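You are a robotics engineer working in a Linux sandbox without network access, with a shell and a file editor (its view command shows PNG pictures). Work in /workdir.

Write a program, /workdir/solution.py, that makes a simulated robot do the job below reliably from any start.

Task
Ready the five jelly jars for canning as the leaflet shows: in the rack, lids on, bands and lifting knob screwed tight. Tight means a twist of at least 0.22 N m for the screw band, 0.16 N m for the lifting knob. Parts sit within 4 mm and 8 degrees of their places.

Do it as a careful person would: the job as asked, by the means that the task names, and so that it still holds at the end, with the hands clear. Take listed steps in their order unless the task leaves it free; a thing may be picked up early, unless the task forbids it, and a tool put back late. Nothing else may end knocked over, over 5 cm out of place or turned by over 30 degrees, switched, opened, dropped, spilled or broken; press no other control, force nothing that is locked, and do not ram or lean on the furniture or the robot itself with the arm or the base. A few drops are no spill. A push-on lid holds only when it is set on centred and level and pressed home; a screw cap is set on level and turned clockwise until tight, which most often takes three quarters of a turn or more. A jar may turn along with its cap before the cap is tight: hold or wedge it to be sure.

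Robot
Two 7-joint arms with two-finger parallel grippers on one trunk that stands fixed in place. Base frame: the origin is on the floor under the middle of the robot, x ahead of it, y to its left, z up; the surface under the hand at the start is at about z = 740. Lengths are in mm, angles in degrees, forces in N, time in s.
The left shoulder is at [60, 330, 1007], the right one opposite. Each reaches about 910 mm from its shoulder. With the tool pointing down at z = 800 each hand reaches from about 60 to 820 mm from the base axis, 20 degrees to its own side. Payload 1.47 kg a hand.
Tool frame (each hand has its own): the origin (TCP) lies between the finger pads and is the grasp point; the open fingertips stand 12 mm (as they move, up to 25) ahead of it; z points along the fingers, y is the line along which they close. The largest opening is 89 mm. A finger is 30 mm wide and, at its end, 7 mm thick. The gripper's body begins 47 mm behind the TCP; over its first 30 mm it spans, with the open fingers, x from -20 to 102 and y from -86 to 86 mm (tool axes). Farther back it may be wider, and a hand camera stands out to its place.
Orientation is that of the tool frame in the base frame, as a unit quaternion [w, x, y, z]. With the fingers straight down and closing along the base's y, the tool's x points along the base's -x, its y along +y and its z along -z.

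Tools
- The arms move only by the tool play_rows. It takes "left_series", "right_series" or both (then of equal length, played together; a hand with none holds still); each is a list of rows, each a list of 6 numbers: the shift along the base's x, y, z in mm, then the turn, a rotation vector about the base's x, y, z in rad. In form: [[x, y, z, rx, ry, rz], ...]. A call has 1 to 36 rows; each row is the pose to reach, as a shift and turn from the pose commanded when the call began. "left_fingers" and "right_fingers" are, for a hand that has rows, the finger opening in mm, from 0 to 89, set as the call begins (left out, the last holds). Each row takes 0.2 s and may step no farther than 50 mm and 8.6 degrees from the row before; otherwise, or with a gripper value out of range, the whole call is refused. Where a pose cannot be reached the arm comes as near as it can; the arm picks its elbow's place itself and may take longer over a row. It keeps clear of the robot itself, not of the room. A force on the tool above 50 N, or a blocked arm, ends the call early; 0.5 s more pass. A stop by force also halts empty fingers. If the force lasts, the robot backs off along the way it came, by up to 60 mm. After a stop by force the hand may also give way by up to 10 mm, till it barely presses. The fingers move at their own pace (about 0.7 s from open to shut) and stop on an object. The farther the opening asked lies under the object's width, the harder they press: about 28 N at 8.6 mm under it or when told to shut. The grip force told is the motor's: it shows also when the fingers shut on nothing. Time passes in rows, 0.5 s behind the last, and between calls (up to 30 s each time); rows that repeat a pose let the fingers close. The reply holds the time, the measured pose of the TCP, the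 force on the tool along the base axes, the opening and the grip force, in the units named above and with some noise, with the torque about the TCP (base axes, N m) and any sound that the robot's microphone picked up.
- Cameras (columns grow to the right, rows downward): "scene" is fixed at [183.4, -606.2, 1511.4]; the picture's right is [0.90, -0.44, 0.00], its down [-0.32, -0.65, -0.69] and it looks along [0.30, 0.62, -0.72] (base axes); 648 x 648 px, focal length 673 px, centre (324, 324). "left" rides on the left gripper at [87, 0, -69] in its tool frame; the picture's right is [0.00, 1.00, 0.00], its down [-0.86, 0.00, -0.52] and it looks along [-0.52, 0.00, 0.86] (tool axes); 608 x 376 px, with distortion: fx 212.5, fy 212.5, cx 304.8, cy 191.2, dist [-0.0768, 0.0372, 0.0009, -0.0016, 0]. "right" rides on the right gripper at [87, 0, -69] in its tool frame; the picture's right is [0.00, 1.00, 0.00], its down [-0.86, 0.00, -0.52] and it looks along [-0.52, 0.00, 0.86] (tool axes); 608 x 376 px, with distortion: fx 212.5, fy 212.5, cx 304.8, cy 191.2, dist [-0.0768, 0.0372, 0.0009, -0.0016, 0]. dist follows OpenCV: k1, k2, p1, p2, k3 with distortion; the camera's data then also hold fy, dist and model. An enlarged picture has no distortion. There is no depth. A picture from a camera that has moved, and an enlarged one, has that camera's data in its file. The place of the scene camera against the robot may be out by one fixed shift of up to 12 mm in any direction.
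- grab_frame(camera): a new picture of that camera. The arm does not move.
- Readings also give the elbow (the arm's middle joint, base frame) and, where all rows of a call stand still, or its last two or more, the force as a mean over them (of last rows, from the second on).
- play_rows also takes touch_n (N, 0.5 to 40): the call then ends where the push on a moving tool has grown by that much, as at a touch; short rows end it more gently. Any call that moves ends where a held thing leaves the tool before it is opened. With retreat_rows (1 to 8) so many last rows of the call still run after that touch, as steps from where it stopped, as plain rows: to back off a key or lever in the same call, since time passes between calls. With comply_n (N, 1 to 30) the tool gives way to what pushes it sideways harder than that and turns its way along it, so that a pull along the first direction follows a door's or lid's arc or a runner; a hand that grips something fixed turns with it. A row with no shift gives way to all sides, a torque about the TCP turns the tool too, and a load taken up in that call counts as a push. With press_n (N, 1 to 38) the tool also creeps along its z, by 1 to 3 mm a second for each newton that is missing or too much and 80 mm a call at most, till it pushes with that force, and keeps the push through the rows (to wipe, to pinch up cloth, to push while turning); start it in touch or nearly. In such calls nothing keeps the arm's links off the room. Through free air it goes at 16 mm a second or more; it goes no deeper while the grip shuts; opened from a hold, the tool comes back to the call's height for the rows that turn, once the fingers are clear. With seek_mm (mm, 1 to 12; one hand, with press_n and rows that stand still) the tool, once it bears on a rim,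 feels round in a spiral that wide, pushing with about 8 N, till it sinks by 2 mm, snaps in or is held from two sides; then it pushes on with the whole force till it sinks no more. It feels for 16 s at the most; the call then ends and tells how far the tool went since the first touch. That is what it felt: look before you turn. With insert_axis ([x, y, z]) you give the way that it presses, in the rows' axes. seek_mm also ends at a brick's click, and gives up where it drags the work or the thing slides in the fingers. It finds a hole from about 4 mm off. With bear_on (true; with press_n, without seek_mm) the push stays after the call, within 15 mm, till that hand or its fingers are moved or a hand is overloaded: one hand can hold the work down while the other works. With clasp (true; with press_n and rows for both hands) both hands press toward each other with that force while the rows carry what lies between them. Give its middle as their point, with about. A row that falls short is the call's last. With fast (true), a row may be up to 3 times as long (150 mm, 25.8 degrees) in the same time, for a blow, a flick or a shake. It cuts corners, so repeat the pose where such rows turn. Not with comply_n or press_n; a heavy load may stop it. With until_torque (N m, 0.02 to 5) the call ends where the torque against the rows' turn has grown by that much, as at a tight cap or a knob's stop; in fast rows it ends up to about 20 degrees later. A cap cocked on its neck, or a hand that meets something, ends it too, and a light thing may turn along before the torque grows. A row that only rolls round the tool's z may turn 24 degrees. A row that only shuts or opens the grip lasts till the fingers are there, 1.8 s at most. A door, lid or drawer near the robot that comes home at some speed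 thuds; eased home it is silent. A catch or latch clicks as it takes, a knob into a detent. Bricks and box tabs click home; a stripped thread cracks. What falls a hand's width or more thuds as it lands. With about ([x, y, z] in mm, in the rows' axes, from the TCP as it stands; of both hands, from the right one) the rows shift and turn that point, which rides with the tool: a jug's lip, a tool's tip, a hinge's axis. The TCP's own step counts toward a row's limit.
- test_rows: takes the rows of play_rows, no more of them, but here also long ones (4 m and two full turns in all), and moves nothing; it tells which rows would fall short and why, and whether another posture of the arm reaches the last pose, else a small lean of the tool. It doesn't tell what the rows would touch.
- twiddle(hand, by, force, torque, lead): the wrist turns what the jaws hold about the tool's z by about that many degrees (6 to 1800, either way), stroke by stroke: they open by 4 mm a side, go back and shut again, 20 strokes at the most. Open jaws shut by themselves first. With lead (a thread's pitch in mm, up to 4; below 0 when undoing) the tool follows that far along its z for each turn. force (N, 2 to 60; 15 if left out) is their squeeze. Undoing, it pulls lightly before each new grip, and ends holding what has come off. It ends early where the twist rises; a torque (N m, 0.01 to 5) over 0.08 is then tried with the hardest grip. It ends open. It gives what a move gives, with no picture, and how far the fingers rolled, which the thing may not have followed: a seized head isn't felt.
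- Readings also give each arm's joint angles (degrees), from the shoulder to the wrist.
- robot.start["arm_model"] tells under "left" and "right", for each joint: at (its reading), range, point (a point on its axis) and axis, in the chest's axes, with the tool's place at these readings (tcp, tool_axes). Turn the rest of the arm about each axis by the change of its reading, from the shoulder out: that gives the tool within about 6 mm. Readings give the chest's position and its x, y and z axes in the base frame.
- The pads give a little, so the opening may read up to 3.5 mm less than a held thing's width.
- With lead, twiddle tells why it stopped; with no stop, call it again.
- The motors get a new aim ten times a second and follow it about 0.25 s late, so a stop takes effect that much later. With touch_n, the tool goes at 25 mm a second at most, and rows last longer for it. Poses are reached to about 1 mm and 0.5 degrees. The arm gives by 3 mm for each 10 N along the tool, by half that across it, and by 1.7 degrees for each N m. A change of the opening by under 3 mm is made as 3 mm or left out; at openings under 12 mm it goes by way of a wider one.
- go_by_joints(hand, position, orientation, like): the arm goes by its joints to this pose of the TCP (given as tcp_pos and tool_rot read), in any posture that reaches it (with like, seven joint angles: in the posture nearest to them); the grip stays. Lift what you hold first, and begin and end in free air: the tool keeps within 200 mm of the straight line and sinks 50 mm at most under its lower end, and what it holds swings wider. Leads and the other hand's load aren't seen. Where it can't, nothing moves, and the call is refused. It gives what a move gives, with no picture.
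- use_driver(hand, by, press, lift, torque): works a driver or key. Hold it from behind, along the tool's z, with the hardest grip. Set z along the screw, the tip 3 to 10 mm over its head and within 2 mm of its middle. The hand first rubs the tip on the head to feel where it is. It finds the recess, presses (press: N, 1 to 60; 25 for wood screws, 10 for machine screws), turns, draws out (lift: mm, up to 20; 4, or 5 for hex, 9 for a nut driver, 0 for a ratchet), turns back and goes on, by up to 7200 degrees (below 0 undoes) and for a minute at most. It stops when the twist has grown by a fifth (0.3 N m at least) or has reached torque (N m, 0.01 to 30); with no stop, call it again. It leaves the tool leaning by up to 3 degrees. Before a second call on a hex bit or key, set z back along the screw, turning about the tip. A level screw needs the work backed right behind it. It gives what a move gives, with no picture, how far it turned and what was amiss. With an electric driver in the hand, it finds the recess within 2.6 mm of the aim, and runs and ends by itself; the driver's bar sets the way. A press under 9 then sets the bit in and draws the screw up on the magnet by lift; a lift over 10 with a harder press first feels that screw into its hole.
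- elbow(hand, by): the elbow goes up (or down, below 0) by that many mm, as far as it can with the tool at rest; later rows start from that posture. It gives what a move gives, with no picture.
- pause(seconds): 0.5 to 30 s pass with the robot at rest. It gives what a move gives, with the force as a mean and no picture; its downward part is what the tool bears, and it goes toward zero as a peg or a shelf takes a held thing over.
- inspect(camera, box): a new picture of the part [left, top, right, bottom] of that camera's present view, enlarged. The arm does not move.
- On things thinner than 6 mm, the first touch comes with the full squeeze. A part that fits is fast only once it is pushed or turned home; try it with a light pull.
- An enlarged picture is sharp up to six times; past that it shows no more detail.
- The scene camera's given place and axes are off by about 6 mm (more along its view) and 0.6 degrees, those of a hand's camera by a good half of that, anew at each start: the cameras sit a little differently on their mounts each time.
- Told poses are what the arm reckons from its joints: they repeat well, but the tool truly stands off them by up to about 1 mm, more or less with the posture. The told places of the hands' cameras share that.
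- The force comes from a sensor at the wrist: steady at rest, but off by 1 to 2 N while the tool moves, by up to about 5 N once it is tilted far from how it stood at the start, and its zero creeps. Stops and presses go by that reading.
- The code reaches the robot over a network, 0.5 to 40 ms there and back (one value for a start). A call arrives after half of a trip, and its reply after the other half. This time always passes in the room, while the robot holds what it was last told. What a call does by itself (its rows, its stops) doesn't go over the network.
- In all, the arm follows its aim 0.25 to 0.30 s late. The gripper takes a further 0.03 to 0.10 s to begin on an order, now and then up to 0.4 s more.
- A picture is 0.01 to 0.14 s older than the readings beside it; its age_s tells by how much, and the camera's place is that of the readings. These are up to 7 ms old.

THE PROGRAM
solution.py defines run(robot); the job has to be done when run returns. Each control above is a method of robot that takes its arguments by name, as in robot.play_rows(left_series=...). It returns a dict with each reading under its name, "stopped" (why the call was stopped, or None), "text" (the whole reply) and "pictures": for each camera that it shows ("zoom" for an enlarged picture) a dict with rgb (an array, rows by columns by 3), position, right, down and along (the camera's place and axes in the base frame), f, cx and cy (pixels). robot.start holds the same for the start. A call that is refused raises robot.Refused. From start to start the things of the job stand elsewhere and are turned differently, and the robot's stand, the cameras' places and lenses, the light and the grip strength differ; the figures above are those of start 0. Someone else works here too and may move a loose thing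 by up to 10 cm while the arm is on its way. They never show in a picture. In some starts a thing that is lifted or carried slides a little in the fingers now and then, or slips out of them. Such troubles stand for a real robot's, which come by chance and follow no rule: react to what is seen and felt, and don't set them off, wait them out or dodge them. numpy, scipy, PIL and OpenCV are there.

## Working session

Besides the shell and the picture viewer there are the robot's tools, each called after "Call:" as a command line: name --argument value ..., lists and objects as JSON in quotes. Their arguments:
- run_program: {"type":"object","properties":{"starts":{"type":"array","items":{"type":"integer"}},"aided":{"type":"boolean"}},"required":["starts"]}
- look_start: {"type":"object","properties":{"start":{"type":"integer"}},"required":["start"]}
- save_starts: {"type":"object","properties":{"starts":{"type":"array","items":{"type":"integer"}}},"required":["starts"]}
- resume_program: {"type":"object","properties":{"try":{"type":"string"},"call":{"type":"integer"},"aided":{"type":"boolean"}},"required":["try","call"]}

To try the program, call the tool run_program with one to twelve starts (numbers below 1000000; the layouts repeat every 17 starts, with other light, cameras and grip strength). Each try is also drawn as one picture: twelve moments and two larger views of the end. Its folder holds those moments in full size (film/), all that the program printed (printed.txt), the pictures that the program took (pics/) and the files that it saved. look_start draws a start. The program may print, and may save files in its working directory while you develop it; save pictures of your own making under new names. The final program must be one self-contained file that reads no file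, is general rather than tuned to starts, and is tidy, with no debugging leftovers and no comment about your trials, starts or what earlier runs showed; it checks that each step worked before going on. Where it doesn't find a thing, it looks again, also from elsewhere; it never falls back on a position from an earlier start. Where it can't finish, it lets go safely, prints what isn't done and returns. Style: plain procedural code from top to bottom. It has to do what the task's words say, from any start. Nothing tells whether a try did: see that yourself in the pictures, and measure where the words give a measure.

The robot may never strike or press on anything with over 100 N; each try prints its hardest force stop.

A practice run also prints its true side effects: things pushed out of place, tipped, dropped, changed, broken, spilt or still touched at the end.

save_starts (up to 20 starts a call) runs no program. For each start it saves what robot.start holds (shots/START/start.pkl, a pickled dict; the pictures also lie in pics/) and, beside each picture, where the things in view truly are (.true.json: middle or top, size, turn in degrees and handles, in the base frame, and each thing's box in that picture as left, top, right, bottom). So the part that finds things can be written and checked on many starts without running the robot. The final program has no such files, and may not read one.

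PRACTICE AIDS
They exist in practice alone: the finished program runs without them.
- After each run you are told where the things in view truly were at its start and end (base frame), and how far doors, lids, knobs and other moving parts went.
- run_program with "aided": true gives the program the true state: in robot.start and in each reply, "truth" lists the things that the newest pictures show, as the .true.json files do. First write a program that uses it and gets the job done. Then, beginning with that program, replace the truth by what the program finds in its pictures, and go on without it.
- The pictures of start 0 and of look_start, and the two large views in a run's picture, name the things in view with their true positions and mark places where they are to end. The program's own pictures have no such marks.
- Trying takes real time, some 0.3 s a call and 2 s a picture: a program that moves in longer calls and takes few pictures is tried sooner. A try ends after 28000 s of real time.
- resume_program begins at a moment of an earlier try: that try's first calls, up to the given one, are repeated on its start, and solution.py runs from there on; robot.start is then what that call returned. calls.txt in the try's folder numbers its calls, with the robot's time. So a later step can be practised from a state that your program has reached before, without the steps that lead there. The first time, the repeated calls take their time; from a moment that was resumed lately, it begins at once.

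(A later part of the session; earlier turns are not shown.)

Call:
resume_program --try "runs/008_start4" --call 96 --aided true

```text
start 4: the program ran to its end; ended at 193 s after 29 calls; force stops 0; side effects: jelly band0 is still touched; jelly jar1 is still touched; picture: runs/014_start4/film.png
truly, at the start (base frame, mm): canner rack middle [560.0, 40.0, 799.0], turned -90.0 degrees; plum jelly jar middle [530.0, 398.0, 783.0], turned -90.0 degrees; flat jar lid middle [547.0, -146.0, 763.0], turned -100.0 degrees; plum jelly jar middle [530.0, 310.0, 783.0], turned -90.0 degrees; flat jar lid middle [531.0, -233.0, 763.0], turned -100.0 degrees; plum jelly jar middle [541.0, 492.0, 776.0], turned -43.0 degrees; flat jar lid middle [515.0, -319.0, 763.0], turned -100.0 degrees; plum jelly jar middle [420.0, 337.0, 783.0], turned 50.0 degrees; flat jar lid middle [633.0, -162.0, 763.0], turned -100.0 degrees; plum jelly jar middle [649.0, 200.0, 783.0], turned 153.0 degrees; flat jar lid middle [617.0, -249.0, 763.0], turned -100.0 degrees; screw band middle [406.0, -23.0, 748.0], turned -179.0 degrees; screw band middle [385.0, -206.0, 752.0], turned 46.0 degrees; screw band middle [588.0, -367.0, 755.0], turned 77.0 degrees; screw band middle [554.0, 212.0, 755.0], turned -60.0 degrees; screw band middle [674.0, 350.0, 752.0], turned 51.0 degrees
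truly, at the end (base frame, mm): canner rack middle [563.0, 38.0, 800.0], turned -90.0 degrees; plum jelly jar middle [530.0, 398.0, 783.0], turned -90.0 degrees; flat jar lid middle [506.0, 80.0, 818.0], turned -79.0 degrees; plum jelly jar middle [505.0, 81.0, 782.0], turned -84.0 degrees; flat jar lid middle [531.0, -233.0, 763.0], turned -100.0 degrees; plum jelly jar middle [541.0, 492.0, 776.0], turned -43.0 degrees; flat jar lid middle [515.0, -319.0, 763.0], turned -100.0 degrees; plum jelly jar middle [420.0, 337.0, 783.0], turned 50.0 degrees; flat jar lid middle [633.0, -162.0, 763.0], turned -100.0 degrees; plum jelly jar middle [649.0, 200.0, 783.0], turned 153.0 degrees; flat jar lid middle [617.0, -249.0, 763.0], turned -100.0 degrees; screw band middle [506.0, 81.0, 815.0], turned 54.0 degrees; screw band middle [385.0, -206.0, 752.0], turned 46.0 degrees; screw band middle [588.0, -367.0, 755.0], turned 77.0 degrees; screw band middle [554.0, 212.0, 755.0], turned -60.0 degrees; screw band middle [674.0, 350.0, 752.0], turned 51.0 degrees
[[ 0.22 -0.42  0.88]
 [-0.1  -0.91 -0.41]
 [ 0.97  0.   -0.24]]
[75.6, -48.2, -58.0, 174.3, -163.5, 46.0, 130.7] [52.9, 535.1, 1223.0]
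[159.1, -17.6, -131.4, 168.1, -175.4, 76.8, 166.7] [187.8, 336.9, 1276.0] [416.6 123.2 811.5]
   >> left hand out of reach, approached as far as the arm can: row 13 (row 13: joint 1, 5 at its end (1 is at the shoulder); short by 7.0 mm and 0.0 degrees)
[175.0, -23.2, -146.8, 156.9, -175.5, 73.2, 166.5] [218.0, 314.8, 1259.0] [466.9  98.6 797.5] [490.30920141  88.1509704  790.62882843] None rack:562,39,800/-90/t0 jar:504,82,782/-68/t0 band:504,82,815/70/t0
40.6 [-2.0, 2.3, 1.2] [0.07, 0.11, 0.03] rack:562,39,800/-90/t0 jar:504,81,783/-69/t2 band:505,80,816/69/t2
grip -197.1 [503.7  81.7 830.9] [-0.001 -0.004] [-0.6, -2.0, -0.2] [-0.14, 0.01, -0.02] 57.6  rack:562,39,800/-90/t0 jar:505,82,783/-68/t1 band:506,81,816/70/t1
t -198.9 [503.6  81.7 830.8] [0.004 0.001] [1.3, -1.2, -0.6] [-0.15, -0.1, -0.04] 57.6  [0.02, 0.07, 0.07]rack:563,38,800/-90/t0 jar:505,82,782/-70/t1 band:506,81,815/68/t1
t -201.3 [503.6  81.  830.4] [ 0.007 -0.003] [1.4, -2.0, -0.4] [-0.27, -0.07, -0.07] 57.6  [0.09, 0.13, 0.11]rack:563,38,800/-90/t0 jar:505,81,782/-73/t1 band:506,80,815/65/t1
t -203.4 [503.6  81.4 830.4] [ 0.004 -0.003] [1.2, -2.0, -0.4] [-0.24, -0.07, -0.05] 57.6  [0.08, 0.11, 0.13]rack:563,38,800/-90/t0 jar:505,81,782/-75/t1 band:506,81,815/63/t1
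t -204.7 [503.6  81.2 830.4] [ 0.005 -0.005] [0.5, -0.8, -0.4] [-0.13, -0.04, -0.03] 57.6  [0.07, 0.15, 0.1]rack:563,38,800/-90/t0 jar:505,81,782/-76/t1 band:506,80,815/62/t1
t -207.0 [503.3  81.2 830.4] [ 0.003 -0.003] [0.5, -2.0, -0.4] [-0.19, -0.11, 0.01] 57.6  [0.06, 0.15, 0.09]rack:563,38,800/-90/t0 jar:505,81,782/-78/t1 band:505,80,815/60/t1
t -209.0 [503.6  81.3 830.4] [ 0.008 -0.002] [2.1, -1.0, -0.5] [-0.13, -0.11, -0.05] 57.6  [0.05, 0.06, 0.06]rack:563,38,800/-90/t0 jar:505,81,782/-80/t1 band:506,80,815/58/t1
t -211.0 [503.6  81.5 830.4] [ 0.003 -0.005] [1.5, -1.9, -0.3] [-0.18, -0.12, -0.03] 57.6  [0.03, 0.07, 0.06]rack:563,38,800/-90/t0 jar:505,81,782/-82/t1 band:505,81,815/56/t1
t -213.0 [503.9  81.6 830.4] [ 0.006 -0.002] [-0.1, -2.1, 0.0] [-0.21, -0.01, 0.03] 57.6  [0.04, 0.08, 0.01]rack:563,38,800/-90/t0 jar:505,81,782/-84/t1 band:506,81,815/54/t1
```

```bash
cd /workdir; ls; ls runs dev; cat dev/base.py
```

```text
dev
pics
runs
shots
solution.py
start0
tmp
dev:
ba.py
base.py
mont.py
vis0.py

runs:
002_start1
003_start4
004_start4
005_start4
006_start4
007_start4
008_start4
009_start4
010_start4
011_start4
012_start4
013_start4
014_start4
import numpy as np, cv2, pickle, time
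from scipy.spatial.transform import Rotation as Rot
S={}
def note(r):
    S.update(r); return r
def pose(h):
    q=S[h+'_tool_rot']
    return np.array(S[h+'_tcp_pos'],float), Rot.from_quat([q[1],q[2],q[3],q[0]]).as_matrix()
def rz(d): return Rot.from_euler('z',d,degrees=True).as_matrix()
def ry(d): return Rot.from_euler('y',d,degrees=True).as_matrix()
DOWN=np.diag([-1.,1,-1])
def ori(yaw,lean=0): return rz(yaw)@ry(-lean)@DOWN
def rows_to(h,p,R,step=45,turn=8):
    p0,R0=pose(h)
    d=np.array(p,float)-p0; w=Rot.from_matrix(R@R0.T).as_rotvec()
    n=int(max(1,np.ceil(np.linalg.norm(d)/step),np.ceil(np.degrees(np.linalg.norm(w))/turn)))
    return [list(map(float,np.r_[d,w]*(k+1)/n)) for k in range(n)]
def move(robot,h,p,R=None,fingers=None,step=45,hold=1,**kw):
    if R is None: R=pose(h)[1]
    rows=rows_to(h,p,R,step)
    rows+=[rows[-1]]*hold
    a={h+'_series':rows}
    if fingers is not None: a[h+'_fingers']=fingers
    return note(robot.play_rows(**a,**kw))
def grip(robot,h,w,n=5):
    return note(robot.play_rows(**{h+'_series':[[0]*6]*n,h+'_fingers':w}))
def show(tag,h):
    p,R=pose(h)
    print(tag,'t',S['clock'],'p',p,'z',R[:,2].round(3),'yaw',round(np.degrees(np.arctan2(-R[0,1],R[1,1])),1),'F',S[h+'_ft_force'],'T',S[h+'_torque'],'gap',S[h+'_finger_gap'],S[h+'_grasp_force'],'stop',(S['stopped'] or '')[:90])
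def zoom(robot,h,box):
    r=robot.inspect(camera=h,box=box)
    return r['pictures']['zoom']
def yaw_of(h,R):
    t=Rot.align_vectors([[0,0,-1]],[R[:,2]])[0].as_matrix()@R
    y=np.degrees(np.arctan2(-t[0,1],t[1,1]))
    g=(160+S[h+'_joint angles'][6])*(1 if h=='left' else -1)
    return (y-g+180)%360-180+g
def go(robot,h,p,yaw,lean=0,fingers=None,hold=2):
    p0,R0=pose(h); y0=yaw_of(h,R0)
    n=int(np.ceil(abs(yaw-y0)/150+1e-9))
    for k in range(1,n+1):
        r=move(robot,h,p0+(np.array(p)-p0)*k/n,ori(y0+(yaw-y0)*k/n,lean*k/n),fingers=fingers,hold=hold)
    return r
def touch(robot,h,d,f=4,step=2.5):
    d=np.array(d,float); n=int(min(36,np.ceil(np.linalg.norm(d)/step)))
    return note(robot.play_rows(**{h+'_series':[list(d*(k+1)/n)+[0,0,0] for k in range(n)]},touch_n=f))
def rel(robot,h,d,**kw):
    p,R=pose(h); return move(robot,h,p+np.array(d,float),R,**kw)
def truth(robot,cam,near,rad=60):
    r=robot.grab_frame(camera=cam)
    for t in r['truth']:
        if np.hypot(t['centre'][0]-near[0],t['centre'][1]-near[1])<rad: print('    ',t['name'],t['centre'],'yaw',t['yaw'],'tilt',t['tilt'],t['foot_top_z'])
def extra(r):
    L=[l for l in r['text'].split('\n') if not l.startswith(('left_','right_','chest','clock','stopped in')) and 'joints allow' not in l]
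    if L: print('   >>',' | '.join(L))
def short(robot,h,cup):
    r=robot.grab_frame(camera=h)
    return ' '.join(f"{t['name'][-4:].strip()}:{t['centre'][0]:.0f},{t['centre'][1]:.0f},{t['centre'][2]:.0f}/{t['yaw']:.0f}/t{t['tilt']}" for t in r['truth'] if (np.hypot(t['centre'][0]-cup[0],t['centre'][1]-cup[1])<20 or 'rack' in t['name']) and 'lid' not in t['name'])
def brief(tag,h,more=''):
    p,R=pose(h); print(tag,round(yaw_of(h,R),1),p,R[:2,2].round(3),S[h+'_ft_force'],S[h+'_torque'],S[h+'_finger_gap'],(S['stopped'] or '')[30:70],more)
def fk(m,q):
    R=np.eye(3); t=np.zeros(3); pts=[]
    for a,p,ax,v in zip(m['at'],m['point'],m['axis'],q):
        p=np.array(p); pts.append(R@p+t+[0,0,1007])
        Q=Rot.from_rotvec(np.array(ax)*np.radians(v-a)).as_matrix()
        t=R@(p-Q@p)+t; R=R@Q
    return np.array(pts), R@m['tcp']+t+[0,0,1007]
```

```bash
cd /workdir; cat dev/vis0.py; cat dev/ba.py; cat dev/mont.py; python3 - <<'E'
import pickle
s=pickle.load(open('shots/4/start.pkl','rb'))
print(s.keys())
import pprint
pprint.pprint(s['arm_model'])
E
```

```text
import numpy as np, cv2, pickle
def proj(c,P):
    d=np.asarray(P,float)-c['position']
    z=d@c['along']
    return np.stack([c['cx']+c['f']*(d@c['right'])/z, c['cy']+c['f']*(d@c['down'])/z],-1)
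def back(c,uv,z):
    uv=np.asarray(uv,float)
    r=c['along']+((uv[...,0]-c['cx'])/c['f'])[...,None]*c['right']+((uv[...,1]-c['cy'])/c['f'])[...,None]*c['down']
    return c['position']+r*((z-c['position'][2])/r[...,2])[...,None]
def rect(c,ctr,z,half,res):
    g=np.arange(-half,half+1e-6,res)
    X,Y=np.meshgrid(g,g,indexing='ij')
    P=np.stack([ctr[0]-X,ctr[1]-Y,np.full_like(X,z)],-1)
    uv=proj(c,P).astype(np.float32)
    return cv2.remap(c['rgb'],uv[...,0],uv[...,1],cv2.INTER_CUBIC)
import sys; sys.path.insert(0,'dev')
from vis0 import *; from mont import mont
from scipy import ndimage as ndi
from scipy.spatial.transform import Rotation as Rot
from scipy.optimize import least_squares
O=pickle.load(open('runs/005_start4/exp2.pkl','rb'))
CNT=[10,15,25,30,40]; RAD=np.array([16.2,32.5,52.8,71.1,89.4])*1.025
ring=np.concatenate([[k]*n for k,n in enumerate(CNT)]); ang=np.concatenate([np.pi+np.arange(n)*2*np.pi/n for n in CNT])
def model(rad,x,y,z,a): return np.stack([x+rad[ring]*np.cos(ang+a),y+rad[ring]*np.sin(ang+a),np.full(len(ang),z)],-1)
def dots(c):
    im=rect(c,(560,40),743,120,0.4)
    g=cv2.cvtColor(im,cv2.COLOR_RGB2GRAY).astype(np.float32)
    bh=cv2.morphologyEx(g,cv2.MORPH_BLACKHAT,cv2.getStructuringElement(cv2.MORPH_ELLIPSE,(21,21)))
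    lab,n=ndi.label(bh/(g+bh+1)>0.2); pts=[]
    for k,sl in enumerate(ndi.find_objects(lab)):
        h,w=sl[0].stop-sl[0].start,sl[1].stop-sl[1].start
        if 9<h<18 and 9<w<18:
            y,x=ndi.center_of_mass(bh,lab,k+1); pts.append((560-(y-300)*.4,40-(x-300)*.4,743))
    return np.array(pts)
obs=[]
for h,c,(p,R) in O:
    D=dots(c); M=model(RAD,560,40,743,0)
    best=max(((np.exp(-np.min(((D[:,None,:2]-(M[:,:2]-[560,40])*s-[560+dx,40+dy])**2).sum(-1),1)/2).sum(),dx,dy,s) for dx in range(-10,11) for dy in range(-10,11) for s in (.97,.985,1,1.015)))
    _,dx,dy,s=best
    d=np.sqrt(((D[:,None,:2]-(M[:,:2]-[560,40])*s-[560+dx,40+dy])**2).sum(-1)); k=d.min(1)<2.5
    obs.append((h,c,p,R,proj(c,D[k]),d.argmin(1)[k]))
    C=np.stack([c['right'],c['down'],c['along']],1)
    print(h,best[1:],k.sum(),len(D),(c['position']-p-R@[87,0,-69]).round(1),(R.T@c['along']).round(4))
N=np.array([[0,1,0],[-.856,0,-.5169],[-.5169,0,.856]]).T
for mode in ('told','tcp','mix'):
  for hand in ('left','right'):
    def cam(q,c,p,R):
        C=np.stack([c['right'],c['down'],c['along']],1)
        if mode=='told': pos=c['position']
        elif mode=='tcp': pos=p+R@[87,0,-69];C=R@N
        else: pos=p+C@N.T@[87,0,-69]
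        Rt=C@N.T
        C2=C@Rot.from_rotvec(q[3:6]).as_matrix()
        return dict(c,position=pos+Rt@q[:3],right=C2[:,0],down=C2[:,1],along=C2[:,2],f=c['f']*(1+q[6]))
    def res(q,split=False):
        M=model(q[11:16],*q[7:11]); out=[(proj(cam(q,c,p,R),M[i])-uv) for h,c,p,R,uv,i in obs if h==hand]
        return out if split else np.concatenate(out).ravel()
    r=least_squares(res,np.r_[np.zeros(7),560,40,743,0,RAD],loss='soft_l1',f_scale=.4,x_scale='jac')
    q=r.x; print(mode,hand,'t',q[:3].round(2),'r',np.degrees(q[3:6]).round(2),'f',q[6].round(4),q[7:11].round(2),q[11:].round(2),'rms',np.sqrt((r.fun**2).mean()).round(3))
    print('   ',[e.mean(0).round(2).tolist() for e in res(q,True)])
cams=[cam(q,c,p,R) for h,c,p,R,uv,i in obs if h=='right']
pickle.dump((cams,q),open('tmp/cams_r.pkl','wb'))
import sys,cv2,numpy as np
def mont(files,cols,out,scale=1.0):
    ims=[cv2.imread(f) if isinstance(f,str) else f for f in files]
    ims=[cv2.resize(i,None,fx=scale,fy=scale,interpolation=cv2.INTER_AREA if scale<1 else cv2.INTER_CUBIC) for i in ims]
    h=max(i.shape[0] for i in ims);w=max(i.shape[1] for i in ims)
    rows=(len(ims)+cols-1)//cols
    M=np.zeros((rows*h,cols*w,3),np.uint8)
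    for k,i in enumerate(ims):
        M[k//cols*h:k//cols*h+i.shape[0],k%cols*w:k%cols*w+i.shape[1]]=i
    cv2.imwrite(out,M)
if __name__=='__main__':
    mont(sys.argv[4:],int(sys.argv[1]),sys.argv[3],float(sys.argv[2]))
dict_keys(['stopped', 'text', 'clock', 'left_tcp_pos', 'left_tool_rot', 'left_ft_force', 'left_torque', 'left_finger_gap', 'left_grasp_force', 'left_joint angles', 'left_elbow', 'right_tcp_pos', 'right_tool_rot', 'right_ft_force', 'right_torque', 'right_finger_gap', 'right_grasp_force', 'right_joint angles', 'right_elbow', 'chest position', 'chest axes', 'pictures', 'arm_model'])
{'left': {'at': [63.19, -38.57, -24.2, 118.39, -14.75, 97.51, -138.15],
          'axis': [[0.0, 0.0, -1.0],
                   [0.8925, 0.451, 0.0],
                   [0.2812, -0.5564, -0.7819],
                   [0.6695, 0.6975, -0.2556],
                   [-0.7385, 0.6618, -0.1286],
                   [0.6677, 0.7444, -0.0031],
                   [0.0037, 0.0009, 1.0]],
          'point': [[60.0, 330.0, 0.0],
                    [60.0, 330.0, 0.0],
                    [-22.4, 493.0, 229.1],
                    [13.7, 469.3, 258.9],
                    [272.8, 263.9, 377.2],
                    [272.8, 263.9, 377.2],
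                    [329.0, 213.1, 280.1]],
          'range': [[-175.0, 175.0],
                    [-116.0, 118.0],
                    [-175.0, 175.0],
                    [-3.0, 181.0],
                    [-175.0, 175.0],
                    [-95.0, 178.0],
                    [-175.0, 175.0]],
          'slides': [False, False, False, False, False, False, False],
          'tcp': [328.5, 213.0, 130.3],
          'tool_axes': [[-1.0, 0.0007, 0.0037],
                        [0.0007, 1.0, -0.0009],
                        [-0.0037, -0.0009, -1.0]]},
 'right': {'at': [57.87, -23.88, -19.8, 114.01, -7.89, 88.61, -140.17],
           'axis': [[0.0, 0.0, 1.0],
                    [-0.8468, 0.5319, 0.0],
                    [-0.2153, -0.3428, 0.9144],
                    [-0.632, 0.7627, 0.1371],
                    [0.7676, 0.6405, -0.0242],
                    [-0.6407, 0.7678, -0.0002],
                    [0.0001, -0.0002, -1.0]],
           'point': [[60.0, -330.0, 0.0],
                     [60.0, -330.0, 0.0],
                     [-3.1, -430.4, 267.9],
                     [36.0, -401.6, 287.9],
                     [307.1, -189.2, 356.4],
                     [307.1, -189.2, 356.4],
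                     [365.5, -140.6, 259.4]],
           'range': [[-175.0, 175.0],
                     [-116.0, 118.0],
                     [-175.0, 175.0],
                     [-3.0, 181.0],
                     [-175.0, 175.0],
                     [-95.0, 178.0],
                     [-175.0, 175.0]],
           'slides': [False, False, False, False, False, False, False],
           'tcp': [365.5, -140.6, 109.6],
           'tool_axes': [[-1.0, -0.0001, -0.0001],
                         [-0.0001, 1.0, -0.0002],
                         [0.0001, -0.0002, -1.0]]}}
```

View /workdir/start0/pics/000_scene.png

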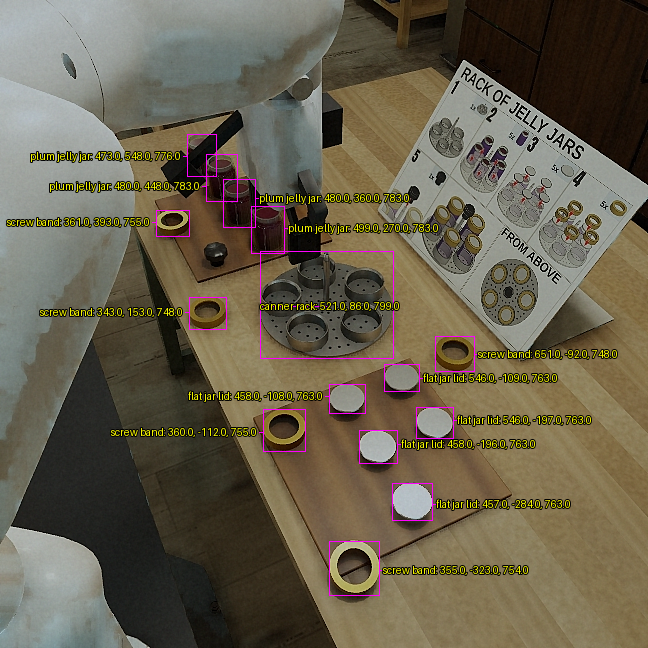

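```bash
cd /workdir; cat solution.py | tail -60; ls runs/014_start4 runs/014_start4/*/ | head -60; cat shots/4/pics/000_scene.true.json | head -c 3000
```

```text
def zoom(robot,h,box):
    r=robot.inspect(camera=h,box=box)
    return r['pictures']['zoom']
def yaw_of(h,R):
    t=Rot.align_vectors([[0,0,-1]],[R[:,2]])[0].as_matrix()@R
    y=np.degrees(np.arctan2(-t[0,1],t[1,1]))
    g=(160+S[h+'_joint angles'][6])*(1 if h=='left' else -1)
    return (y-g+180)%360-180+g
def go(robot,h,p,yaw,lean=0,fingers=None,hold=2):
    p0,R0=pose(h); y0=yaw_of(h,R0)
    n=int(np.ceil(abs(yaw-y0)/150+1e-9))
    for k in range(1,n+1):
        r=move(robot,h,p0+(np.array(p)-p0)*k/n,ori(y0+(yaw-y0)*k/n,lean*k/n),fingers=fingers,hold=hold)
    return r
def touch(robot,h,d,f=4,step=2.5):
    d=np.array(d,float); n=int(min(36,np.ceil(np.linalg.norm(d)/step)))
    return note(robot.play_rows(**{h+'_series':[list(d*(k+1)/n)+[0,0,0] for k in range(n)]},touch_n=f))
def rel(robot,h,d,**kw):
    p,R=pose(h); return move(robot,h,p+np.array(d,float),R,**kw)
def truth(robot,cam,near,rad=60):
    r=robot.grab_frame(camera=cam)
    for t in r['truth']:
        if np.hypot(t['centre'][0]-near[0],t['centre'][1]-near[1])<rad: print('    ',t['name'],t['centre'],'yaw',t['yaw'],'tilt',t['tilt'],t['foot_top_z'])
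def extra(r):
    L=[l for l in r['text'].split('\n') if not l.startswith(('left_','right_','chest','clock','stopped in')) and 'joints allow' not in l]
    if L: print('   >>',' | '.join(L))
def short(robot,h,cup):
    r=robot.grab_frame(camera=h)
    return ' '.join(f"{t['name'][-4:].strip()}:{t['centre'][0]:.0f},{t['centre'][1]:.0f},{t['centre'][2]:.0f}/{t['yaw']:.0f}/t{t['tilt']}" for t in r['truth'] if (np.hypot(t['centre'][0]-cup[0],t['centre'][1]-cup[1])<20 or 'rack' in t['name']) and 'lid' not in t['name'])
def brief(tag,h,more=''):
    p,R=pose(h); print(tag,round(yaw_of(h,R),1),p,R[:2,2].round(3),S[h+'_ft_force'],S[h+'_torque'],S[h+'_finger_gap'],(S['stopped'] or '')[30:70],more)
def fk(m,q):
    R=np.eye(3); t=np.zeros(3); pts=[]
    for a,p,ax,v in zip(m['at'],m['point'],m['axis'],q):
        p=np.array(p); pts.append(R@p+t+[0,0,1007])
        Q=Rot.from_rotvec(np.array(ax)*np.radians(v-a)).as_matrix()
        t=R@(p-Q@p)+t; R=R@Q
    return np.array(pts), R@m['tcp']+t+[0,0,1007]
def run(robot):
    note(robot.start)
    M=pickle.load(open('/workdir/shots/4/start.pkl','rb'))['arm_model'] if 0 else None
    h='right'; cup=np.array([503.5,82.])
    az=155; e=14
    grip(robot,h,68); go(robot,h,[*cup,830.5],az-360+8)
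    d=np.array([np.cos(np.radians(az))*np.cos(np.radians(e)),np.sin(np.radians(az))*np.cos(np.radians(e)),np.sin(np.radians(e))])
    J=np.r_[cup,787]
    R=ori(az,-(90-e))
    print(R.round(2))
    g='left'
    extra(move(robot,g,J+d*120+[0,0,120],R,fingers=75)); print(S['left_joint angles'],S['left_elbow'])
    extra(move(robot,g,J+d*100,R)); print(S['left_joint angles'],S['left_elbow'],pose(g)[0])
    extra(move(robot,g,J+d*15,R,step=5,touch_n=6)); print(S['left_joint angles'],S['left_elbow'],pose(g)[0],J+d*15,S['stopped'],short(robot,h,cup))
    extra(grip(robot,g,40)); print(S['left_finger_gap'],S['left_ft_force'],S['left_torque'],short(robot,h,cup))
    grip(robot,h,0,6); brief('grip',h,short(robot,h,cup))
    zoom(robot,'scene',[240,130,440,330]); zoom(robot,'left',[64,40,544,338])
    for k in range(8):
        rows=[[0,0,0,0,0,-np.radians(1.0)*(j+1)] for j in range(2)]
        r=note(robot.play_rows(right_series=rows+[rows[-1]]*3)); extra(r)
        brief('t',h,str(S['left_torque'])+short(robot,h,cup))
        if S['right_torque'][2]>.45: break
runs/014_start4:
calls.txt
film
film.png
pics
printed.txt
solution.py

runs/014_start4/film/:
00_156s.png
01_156s.png
02_165s.png
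03_165s.png
04_165s.png
05_175s.png
06_175s.png
07_186s.png
08_186s.png
09_186s.png
10_193s.png
11_193s.png

runs/014_start4/pics/:
132_right.json
132_right.png
135_right.json
135_right.png
137_right.json
137_right.png
138_zoom.json
138_zoom.png
139_zoom.json
139_zoom.png
141_right.json
141_right.png
143_right.json
143_right.png
145_right.json
145_right.png
148_right.json
148_right.png
150_right.json
150_right.png
152_right.json
152_right.png
154_right.json
154_right.png
156_right.json
156_right.png
{"time_s": 0.0, "things": [{"name": "canner rack", "centre": [560.0, 40.0, 799.0], "size": [216.0, 216.0, 119.0], "yaw": -90.0, "tilt": 0, "foot_top_z": [740.0, 859.0], "box": [310, 280, 436, 381]}, {"name": "plum jelly jar", "centre": [530.0, 398.0, 783.0], "size": [55.0, 55.0, 72.0], "yaw": -90.0, "tilt": 0, "foot_top_z": [747.0, 819.0], "box": [304, 202, 330, 241]}, {"name": "flat jar lid", "centre": [547.0, -146.0, 763.0], "size": [50.0, 50.0, 5.0], "yaw": -100.0, "tilt": 0, "foot_top_z": [761.0, 766.0], "box": [380, 393, 414, 418]}, {"name": "plum jelly jar", "centre": [530.0, 310.0, 783.0], "size": [55.0, 55.0, 72.0], "yaw": -90.0, "tilt": 0, "foot_top_z": [747.0, 819.0], "box": [312, 221, 339, 264]}, {"name": "flat jar lid", "centre": [531.0, -233.0, 763.0], "size": [50.0, 50.0, 5.0], "yaw": -100.0, "tilt": 0, "foot_top_z": [761.0, 766.0], "box": [385, 437, 422, 466]}, {"name": "plum jelly jar", "centre": [541.0, 492.0, 776.0], "size": [55.0, 55.0, 72.0], "yaw": -43.0, "tilt": 0, "foot_top_z": [740.0, 812.0], "box": [302, 186, 327, 216]}, {"name": "flat jar lid", "centre": [515.0, -319.0, 763.0], "size": [50.0, 50.0, 5.0], "yaw": -100.0, "tilt": 0, "foot_top_z": [761.0, 766.0], "box": [392, 489, 432, 524]}, {"name": "plum jelly jar", "centre": [420.0, 337.0, 783.0], "size":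 [55.0, 55.0, 72.0], "yaw": 50.0, "tilt": 0, "foot_top_z": [747.0, 819.0], "box": [255, 220, 284, 263]}, {"name": "flat jar lid", "centre": [633.0, -162.0, 763.0], "size": [50.0, 50.0, 5.0], "yaw": -100.0, "tilt": 0, "foot_top_z": [761.0, 766.0], "box": [440, 393, 474, 417]}, {"name": "plum jelly jar", "centre": [649.0, 200.0, 783.0], "size": [55.0, 55.0, 72.0], "yaw": 153.0, "tilt": 0, "foot_top_z": [747.0, 819.0], "box": [382, 242, 413, 288]}, {"name": "flat jar lid", "centre": [617.0, -249.0, 763.0], "size": [50.0, 50.0, 5.0], "yaw": -100.0, "tilt": 0, "foot_top_z": [761.0, 766.0], "box": [450, 437, 488, 466]}, {"name": "screw band", "centre": [406.0, -23.0, 748.0], "size": [58.0, 58.0, 16.0], "yaw": -179.0, "tilt": 0, "foot_top_z": [740.0, 755.0], "box": [271, 355, 308, 387]}, {"name": "screw band", "centre": [385.0, -206.0, 752.0], "size": [58.0, 58.0, 16.0], "yaw": 46.0, "tilt": 8, "foot_top_z": [738.0, 765.0], "box": [272, 438, 315, 479]}, {"name": "screw band", "centre": [588.0, -367.0, 755.0], "size": [58.0, 58.0, 16.0], "yaw": 77.0, "tilt": 0, "foot_top_z": [747.0, 762.0], "box": [457, 510, 508, 560]}, {"name": "screw band", "centre": [554.0, 212.0, 755.0], "size": [58.0, 58.0, 16.0], "yaw": -60.0, "tilt": 0, "foot_top_z": [747.0, 762.0], "box": [332, 268, 363, 291]}, {"name": "screw band", "centre": [674.0, 350.0, 752.0], "size": [58.0, 58.0, 16.0], "yaw": 51.0, "tilt": 9, "foot_top_z": [738.0, 766.0], "box": [374, 230, 402, 249]}]}
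```

```bash
cd /workdir; cat > dev/kin.py <<'E'
import numpy as np, pickle
from scipy.spatial.transform import Rotation as Rot
from scipy.optimize import least_squares
AM=pickle.load(open('/workdir/shots/4/start.pkl','rb'))['arm_model']
def rz(d): return Rot.from_euler('z',d,degrees=True).as_matrix()
def ry(d): return Rot.from_euler('y',d,degrees=True).as_matrix()
DOWN=np.diag([-1.,1,-1])
def ori(yaw,lean=0): return rz(yaw)@ry(-lean)@DOWN
def fk(h,q):
    m=AM[h]; R=np.eye(3); t=np.zeros(3); pts=[]; axs=[]
    for a,p,ax,v in zip(m['at'],m['point'],m['axis'],q):
        p=np.array(p); pts.append(R@p+t+[0,0,1007]); axs.append(R@ax)
        Q=Rot.from_rotvec(np.array(ax)*np.radians(v-a)).as_matrix()
        t=R@(p-Q@p)+t; R=R@Q
    return np.array(pts), np.array(axs), R@m['tcp']+t+[0,0,1007], R@np.array(m['tool_axes']).T
def ik(h,p,R,q0,it=60):
    q=np.array(q0,float); lo,hi=np.array(AM[h]['range']).T
    for k in range(it):
        P,A,t,Q=fk(h,q)
        e=np.r_[p-t,200*Rot.from_matrix(R@Q.T).as_rotvec()]
        if np.abs(e).max()<.05: return q,0
        J=np.r_[np.cross(A,t-P).T,200*A.T]
        d=J.T@np.linalg.solve(J@J.T+100*np.eye(6),e)
        d*=min(1,.4/np.abs(d).max())
        q=np.clip(q+np.degrees(d),lo,hi)
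    return q,np.abs(e).max()
if __name__=='__main__':
    rng=np.random.default_rng(0)
    h='right'; lo,hi=np.array(AM[h]['range']).T
    for rack in [(560,40),(521,86),(710,148)]:
      for az in (216,):
        e=14; J=np.r_[np.array(rack)+73*np.array([np.cos(np.radians(216)),np.sin(np.radians(216))]),787]
        R=ori(az,-(90-e)); p=J-15*R[:,2]
        out=[]
        for k in range(150):
            q,err=ik(h,p,R,rng.uniform(lo,hi))
            if err==0:
                P,A,t,Q=fk(h,q); out.append((np.minimum(q-lo,hi-q).min(),q,P))
        print(rack,az,R[:,0].round(2))
        for m,q,P in sorted(out,key=lambda o:-o[0]):
            if P[4][2]>830 and P[3][2]>900 and m>10: print('  ',round(m),q.round(0),'elb',P[3].round(0),'wr',P[4].round(0))
E
python3 dev/kin.py; grep -n "\[" runs/014_start4/printed.txt | head -30
```

```text
(560, 40) 216 [0.2  0.14 0.97]
   18 [-79. -98. 118. 139.  15. -77.  81.] elb [ 51. -39. 943.] wr [ 337. -215.  839.]
   16 [-26.  96.  61. 139. -15. -79. -79.] elb [ 340. -413.  950.] wr [249. -94. 836.]
   15 [ 155.  -95. -120.  139.  -14.  -80.  -77.] elb [ 342. -410.  956.] wr [249. -95. 834.]
   15 [-29. 103.  64. 139. -15. -78. -86.] elb [ 329. -425.  921.] wr [250. -92. 846.]
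   15 [-24.  93.  59. 139. -14. -80. -74.] elb [ 345. -405.  966.] wr [248. -96. 830.]
   14 [104. 104. -65. 140.  15. -75.  89.] elb [ 37. -49. 913.] wr [ 340. -214.  849.]
   14 [104. 104. -65. 140.  15. -75.  89.] elb [ 37. -49. 913.] wr [ 340. -214.  849.]
   14 [ -77. -102.  116.  140.   15.  -76.   87.] elb [ 40. -46. 921.] wr [ 339. -214.  846.]
   10 [-57. 100.  64. 140. 165.  50.  90.] elb [ 255. -543.  935.] wr [ 340. -214.  850.]
   10 [-58. 103.  64. 140. 165.  50.  87.] elb [ 247. -545.  921.] wr [ 339. -214.  846.]
   10 [ 128.   93.  -64.  140. -165.   50.  -96.] elb [-81. -71. 967.] wr [253. -90. 858.]
   10 [ 126.   90.  -64.  140. -165.   51. -100.] elb [-75. -66. 983.] wr [254. -90. 863.]
   10 [ 130.   98.  -64.  140. -165.   49.  -91.] elb [-87. -79. 945.] wr [251. -90. 852.]
   10 [ 125.   87.  -64.  140. -165.   52. -103.] elb [ -68.  -61. 1001.] wr [255. -90. 867.]
   10 [ -56.  -86.  116.  140. -165.   52. -104.] elb [ -66.  -61. 1005.] wr [256. -90. 868.]
   10 [-53.  92.  64. 141. 165.  53.  98.] elb [ 272. -536.  975.] wr [ 342. -212.  860.]
(521, 86) 216 [0.2  0.14 0.97]
   15 [ -64. -101.  117.  142.   16.  -66.   88.] elb [-22. -55. 927.] wr [ 301. -168.  848.]
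   14 [ -53.  -73.  117.  139. -161.   45. -119.] elb [ -73.  -72. 1070.] wr [225. -47. 886.]
   14 [ -69.  -49.  126.  141. -161.   54. -145.] elb [  13.  -89. 1175.] wr [243. -62. 911.]
   14 [ 109.   47.  -52.  141. -161.   55. -148.] elb [  24.  -94. 1184.] wr [245. -64. 913.]
   14 [ 107.   46.  -51.  141. -161.   56. -149.] elb [  30.  -96. 1189.] wr [246. -66. 914.]
   13 [ 132.   85.  -65.  137. -162.   41. -106.] elb [-102.  -80. 1011.] wr [217. -44. 870.]
(710, 148) 216 [0.2  0.14 0.97]
   19 [ 81.  99. -73.  99.   6. -56.  81.] elb [157. -55. 945.] wr [ 487. -107.  838.]
   16 [ -99. -100.  107.   99.    6.  -56.   81.] elb [156. -55. 943.] wr [ 487. -107.  839.]
1:[[ 0.22 -0.42  0.88]
2: [-0.1  -0.91 -0.41]
3: [ 0.97  0.   -0.24]]
4:[75.6, -48.2, -58.0, 174.3, -163.5, 46.0, 130.7] [52.9, 535.1, 1223.0]
5:[159.1, -17.6, -131.4, 168.1, -175.4, 76.8, 166.7] [187.8, 336.9, 1276.0] [416.6 123.2 811.5]
7:[175.0, -23.2, -146.8, 156.9, -175.5, 73.2, 166.5] [218.0, 314.8, 1259.0] [466.9  98.6 797.5] [490.30920141  88.1509704  790.62882843] None rack:562,39,800/-90/t0 jar:504,82,782/-68/t0 band:504,82,815/70/t0
8:40.6 [-2.0, 2.3, 1.2] [0.07, 0.11, 0.03] rack:562,39,800/-90/t0 jar:504,81,783/-69/t2 band:505,80,816/69/t2
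9:grip -197.1 [503.7  81.7 830.9] [-0.001 -0.004] [-0.6, -2.0, -0.2] [-0.14, 0.01, -0.02] 57.6  rack:562,39,800/-90/t0 jar:505,82,783/-68/t1 band:506,81,816/70/t1
10:t -198.9 [503.6  81.7 830.8] [0.004 0.001] [1.3, -1.2, -0.6] [-0.15, -0.1, -0.04] 57.6  [0.02, 0.07, 0.07]rack:563,38,800/-90/t0 jar:505,82,782/-70/t1 band:506,81,815/68/t1
11:t -201.3 [503.6  81.  830.4] [ 0.007 -0.003] [1.4, -2.0, -0.4] [-0.27, -0.07, -0.07] 57.6  [0.09, 0.13, 0.11]rack:563,38,800/-90/t0 jar:505,81,782/-73/t1 band:506,80,815/65/t1
12:t -203.4 [503.6  81.4 830.4] [ 0.004 -0.003] [1.2, -2.0, -0.4] [-0.24, -0.07, -0.05] 57.6  [0.08, 0.11, 0.13]rack:563,38,800/-90/t0 jar:505,81,782/-75/t1 band:506,81,815/63/t1
13:t -204.7 [503.6  81.2 830.4] [ 0.005 -0.005] [0.5, -0.8, -0.4] [-0.13, -0.04, -0.03] 57.6  [0.07, 0.15, 0.1]rack:563,38,800/-90/t0 jar:505,81,782/-76/t1 band:506,80,815/62/t1
14:t -207.0 [503.3  81.2 830.4] [ 0.003 -0.003] [0.5, -2.0, -0.4] [-0.19, -0.11, 0.01] 57.6  [0.06, 0.15, 0.09]rack:563,38,800/-90/t0 jar:505,81,782/-78/t1 band:505,80,815/60/t1
15:t -209.0 [503.6  81.3 830.4] [ 0.008 -0.002] [2.1, -1.0, -0.5] [-0.13, -0.11, -0.05] 57.6  [0.05, 0.06, 0.06]rack:563,38,800/-90/t0 jar:505,81,782/-80/t1 band:506,80,815/58/t1
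16:t -211.0 [503.6  81.5 830.4] [ 0.003 -0.005] [1.5, -1.9, -0.3] [-0.18, -0.12, -0.03] 57.6  [0.03, 0.07, 0.06]rack:563,38,800/-90/t0 jar:505,81,782/-82/t1 band:505,81,815/56/t1
17:t -213.0 [503.9  81.6 830.4] [ 0.006 -0.002] [-0.1, -2.1, 0.0] [-0.21, -0.01, 0.03] 57.6  [0.04, 0.08, 0.01]rack:563,38,800/-90/t0 jar:505,81,782/-84/t1 band:506,81,815/54/t1
```

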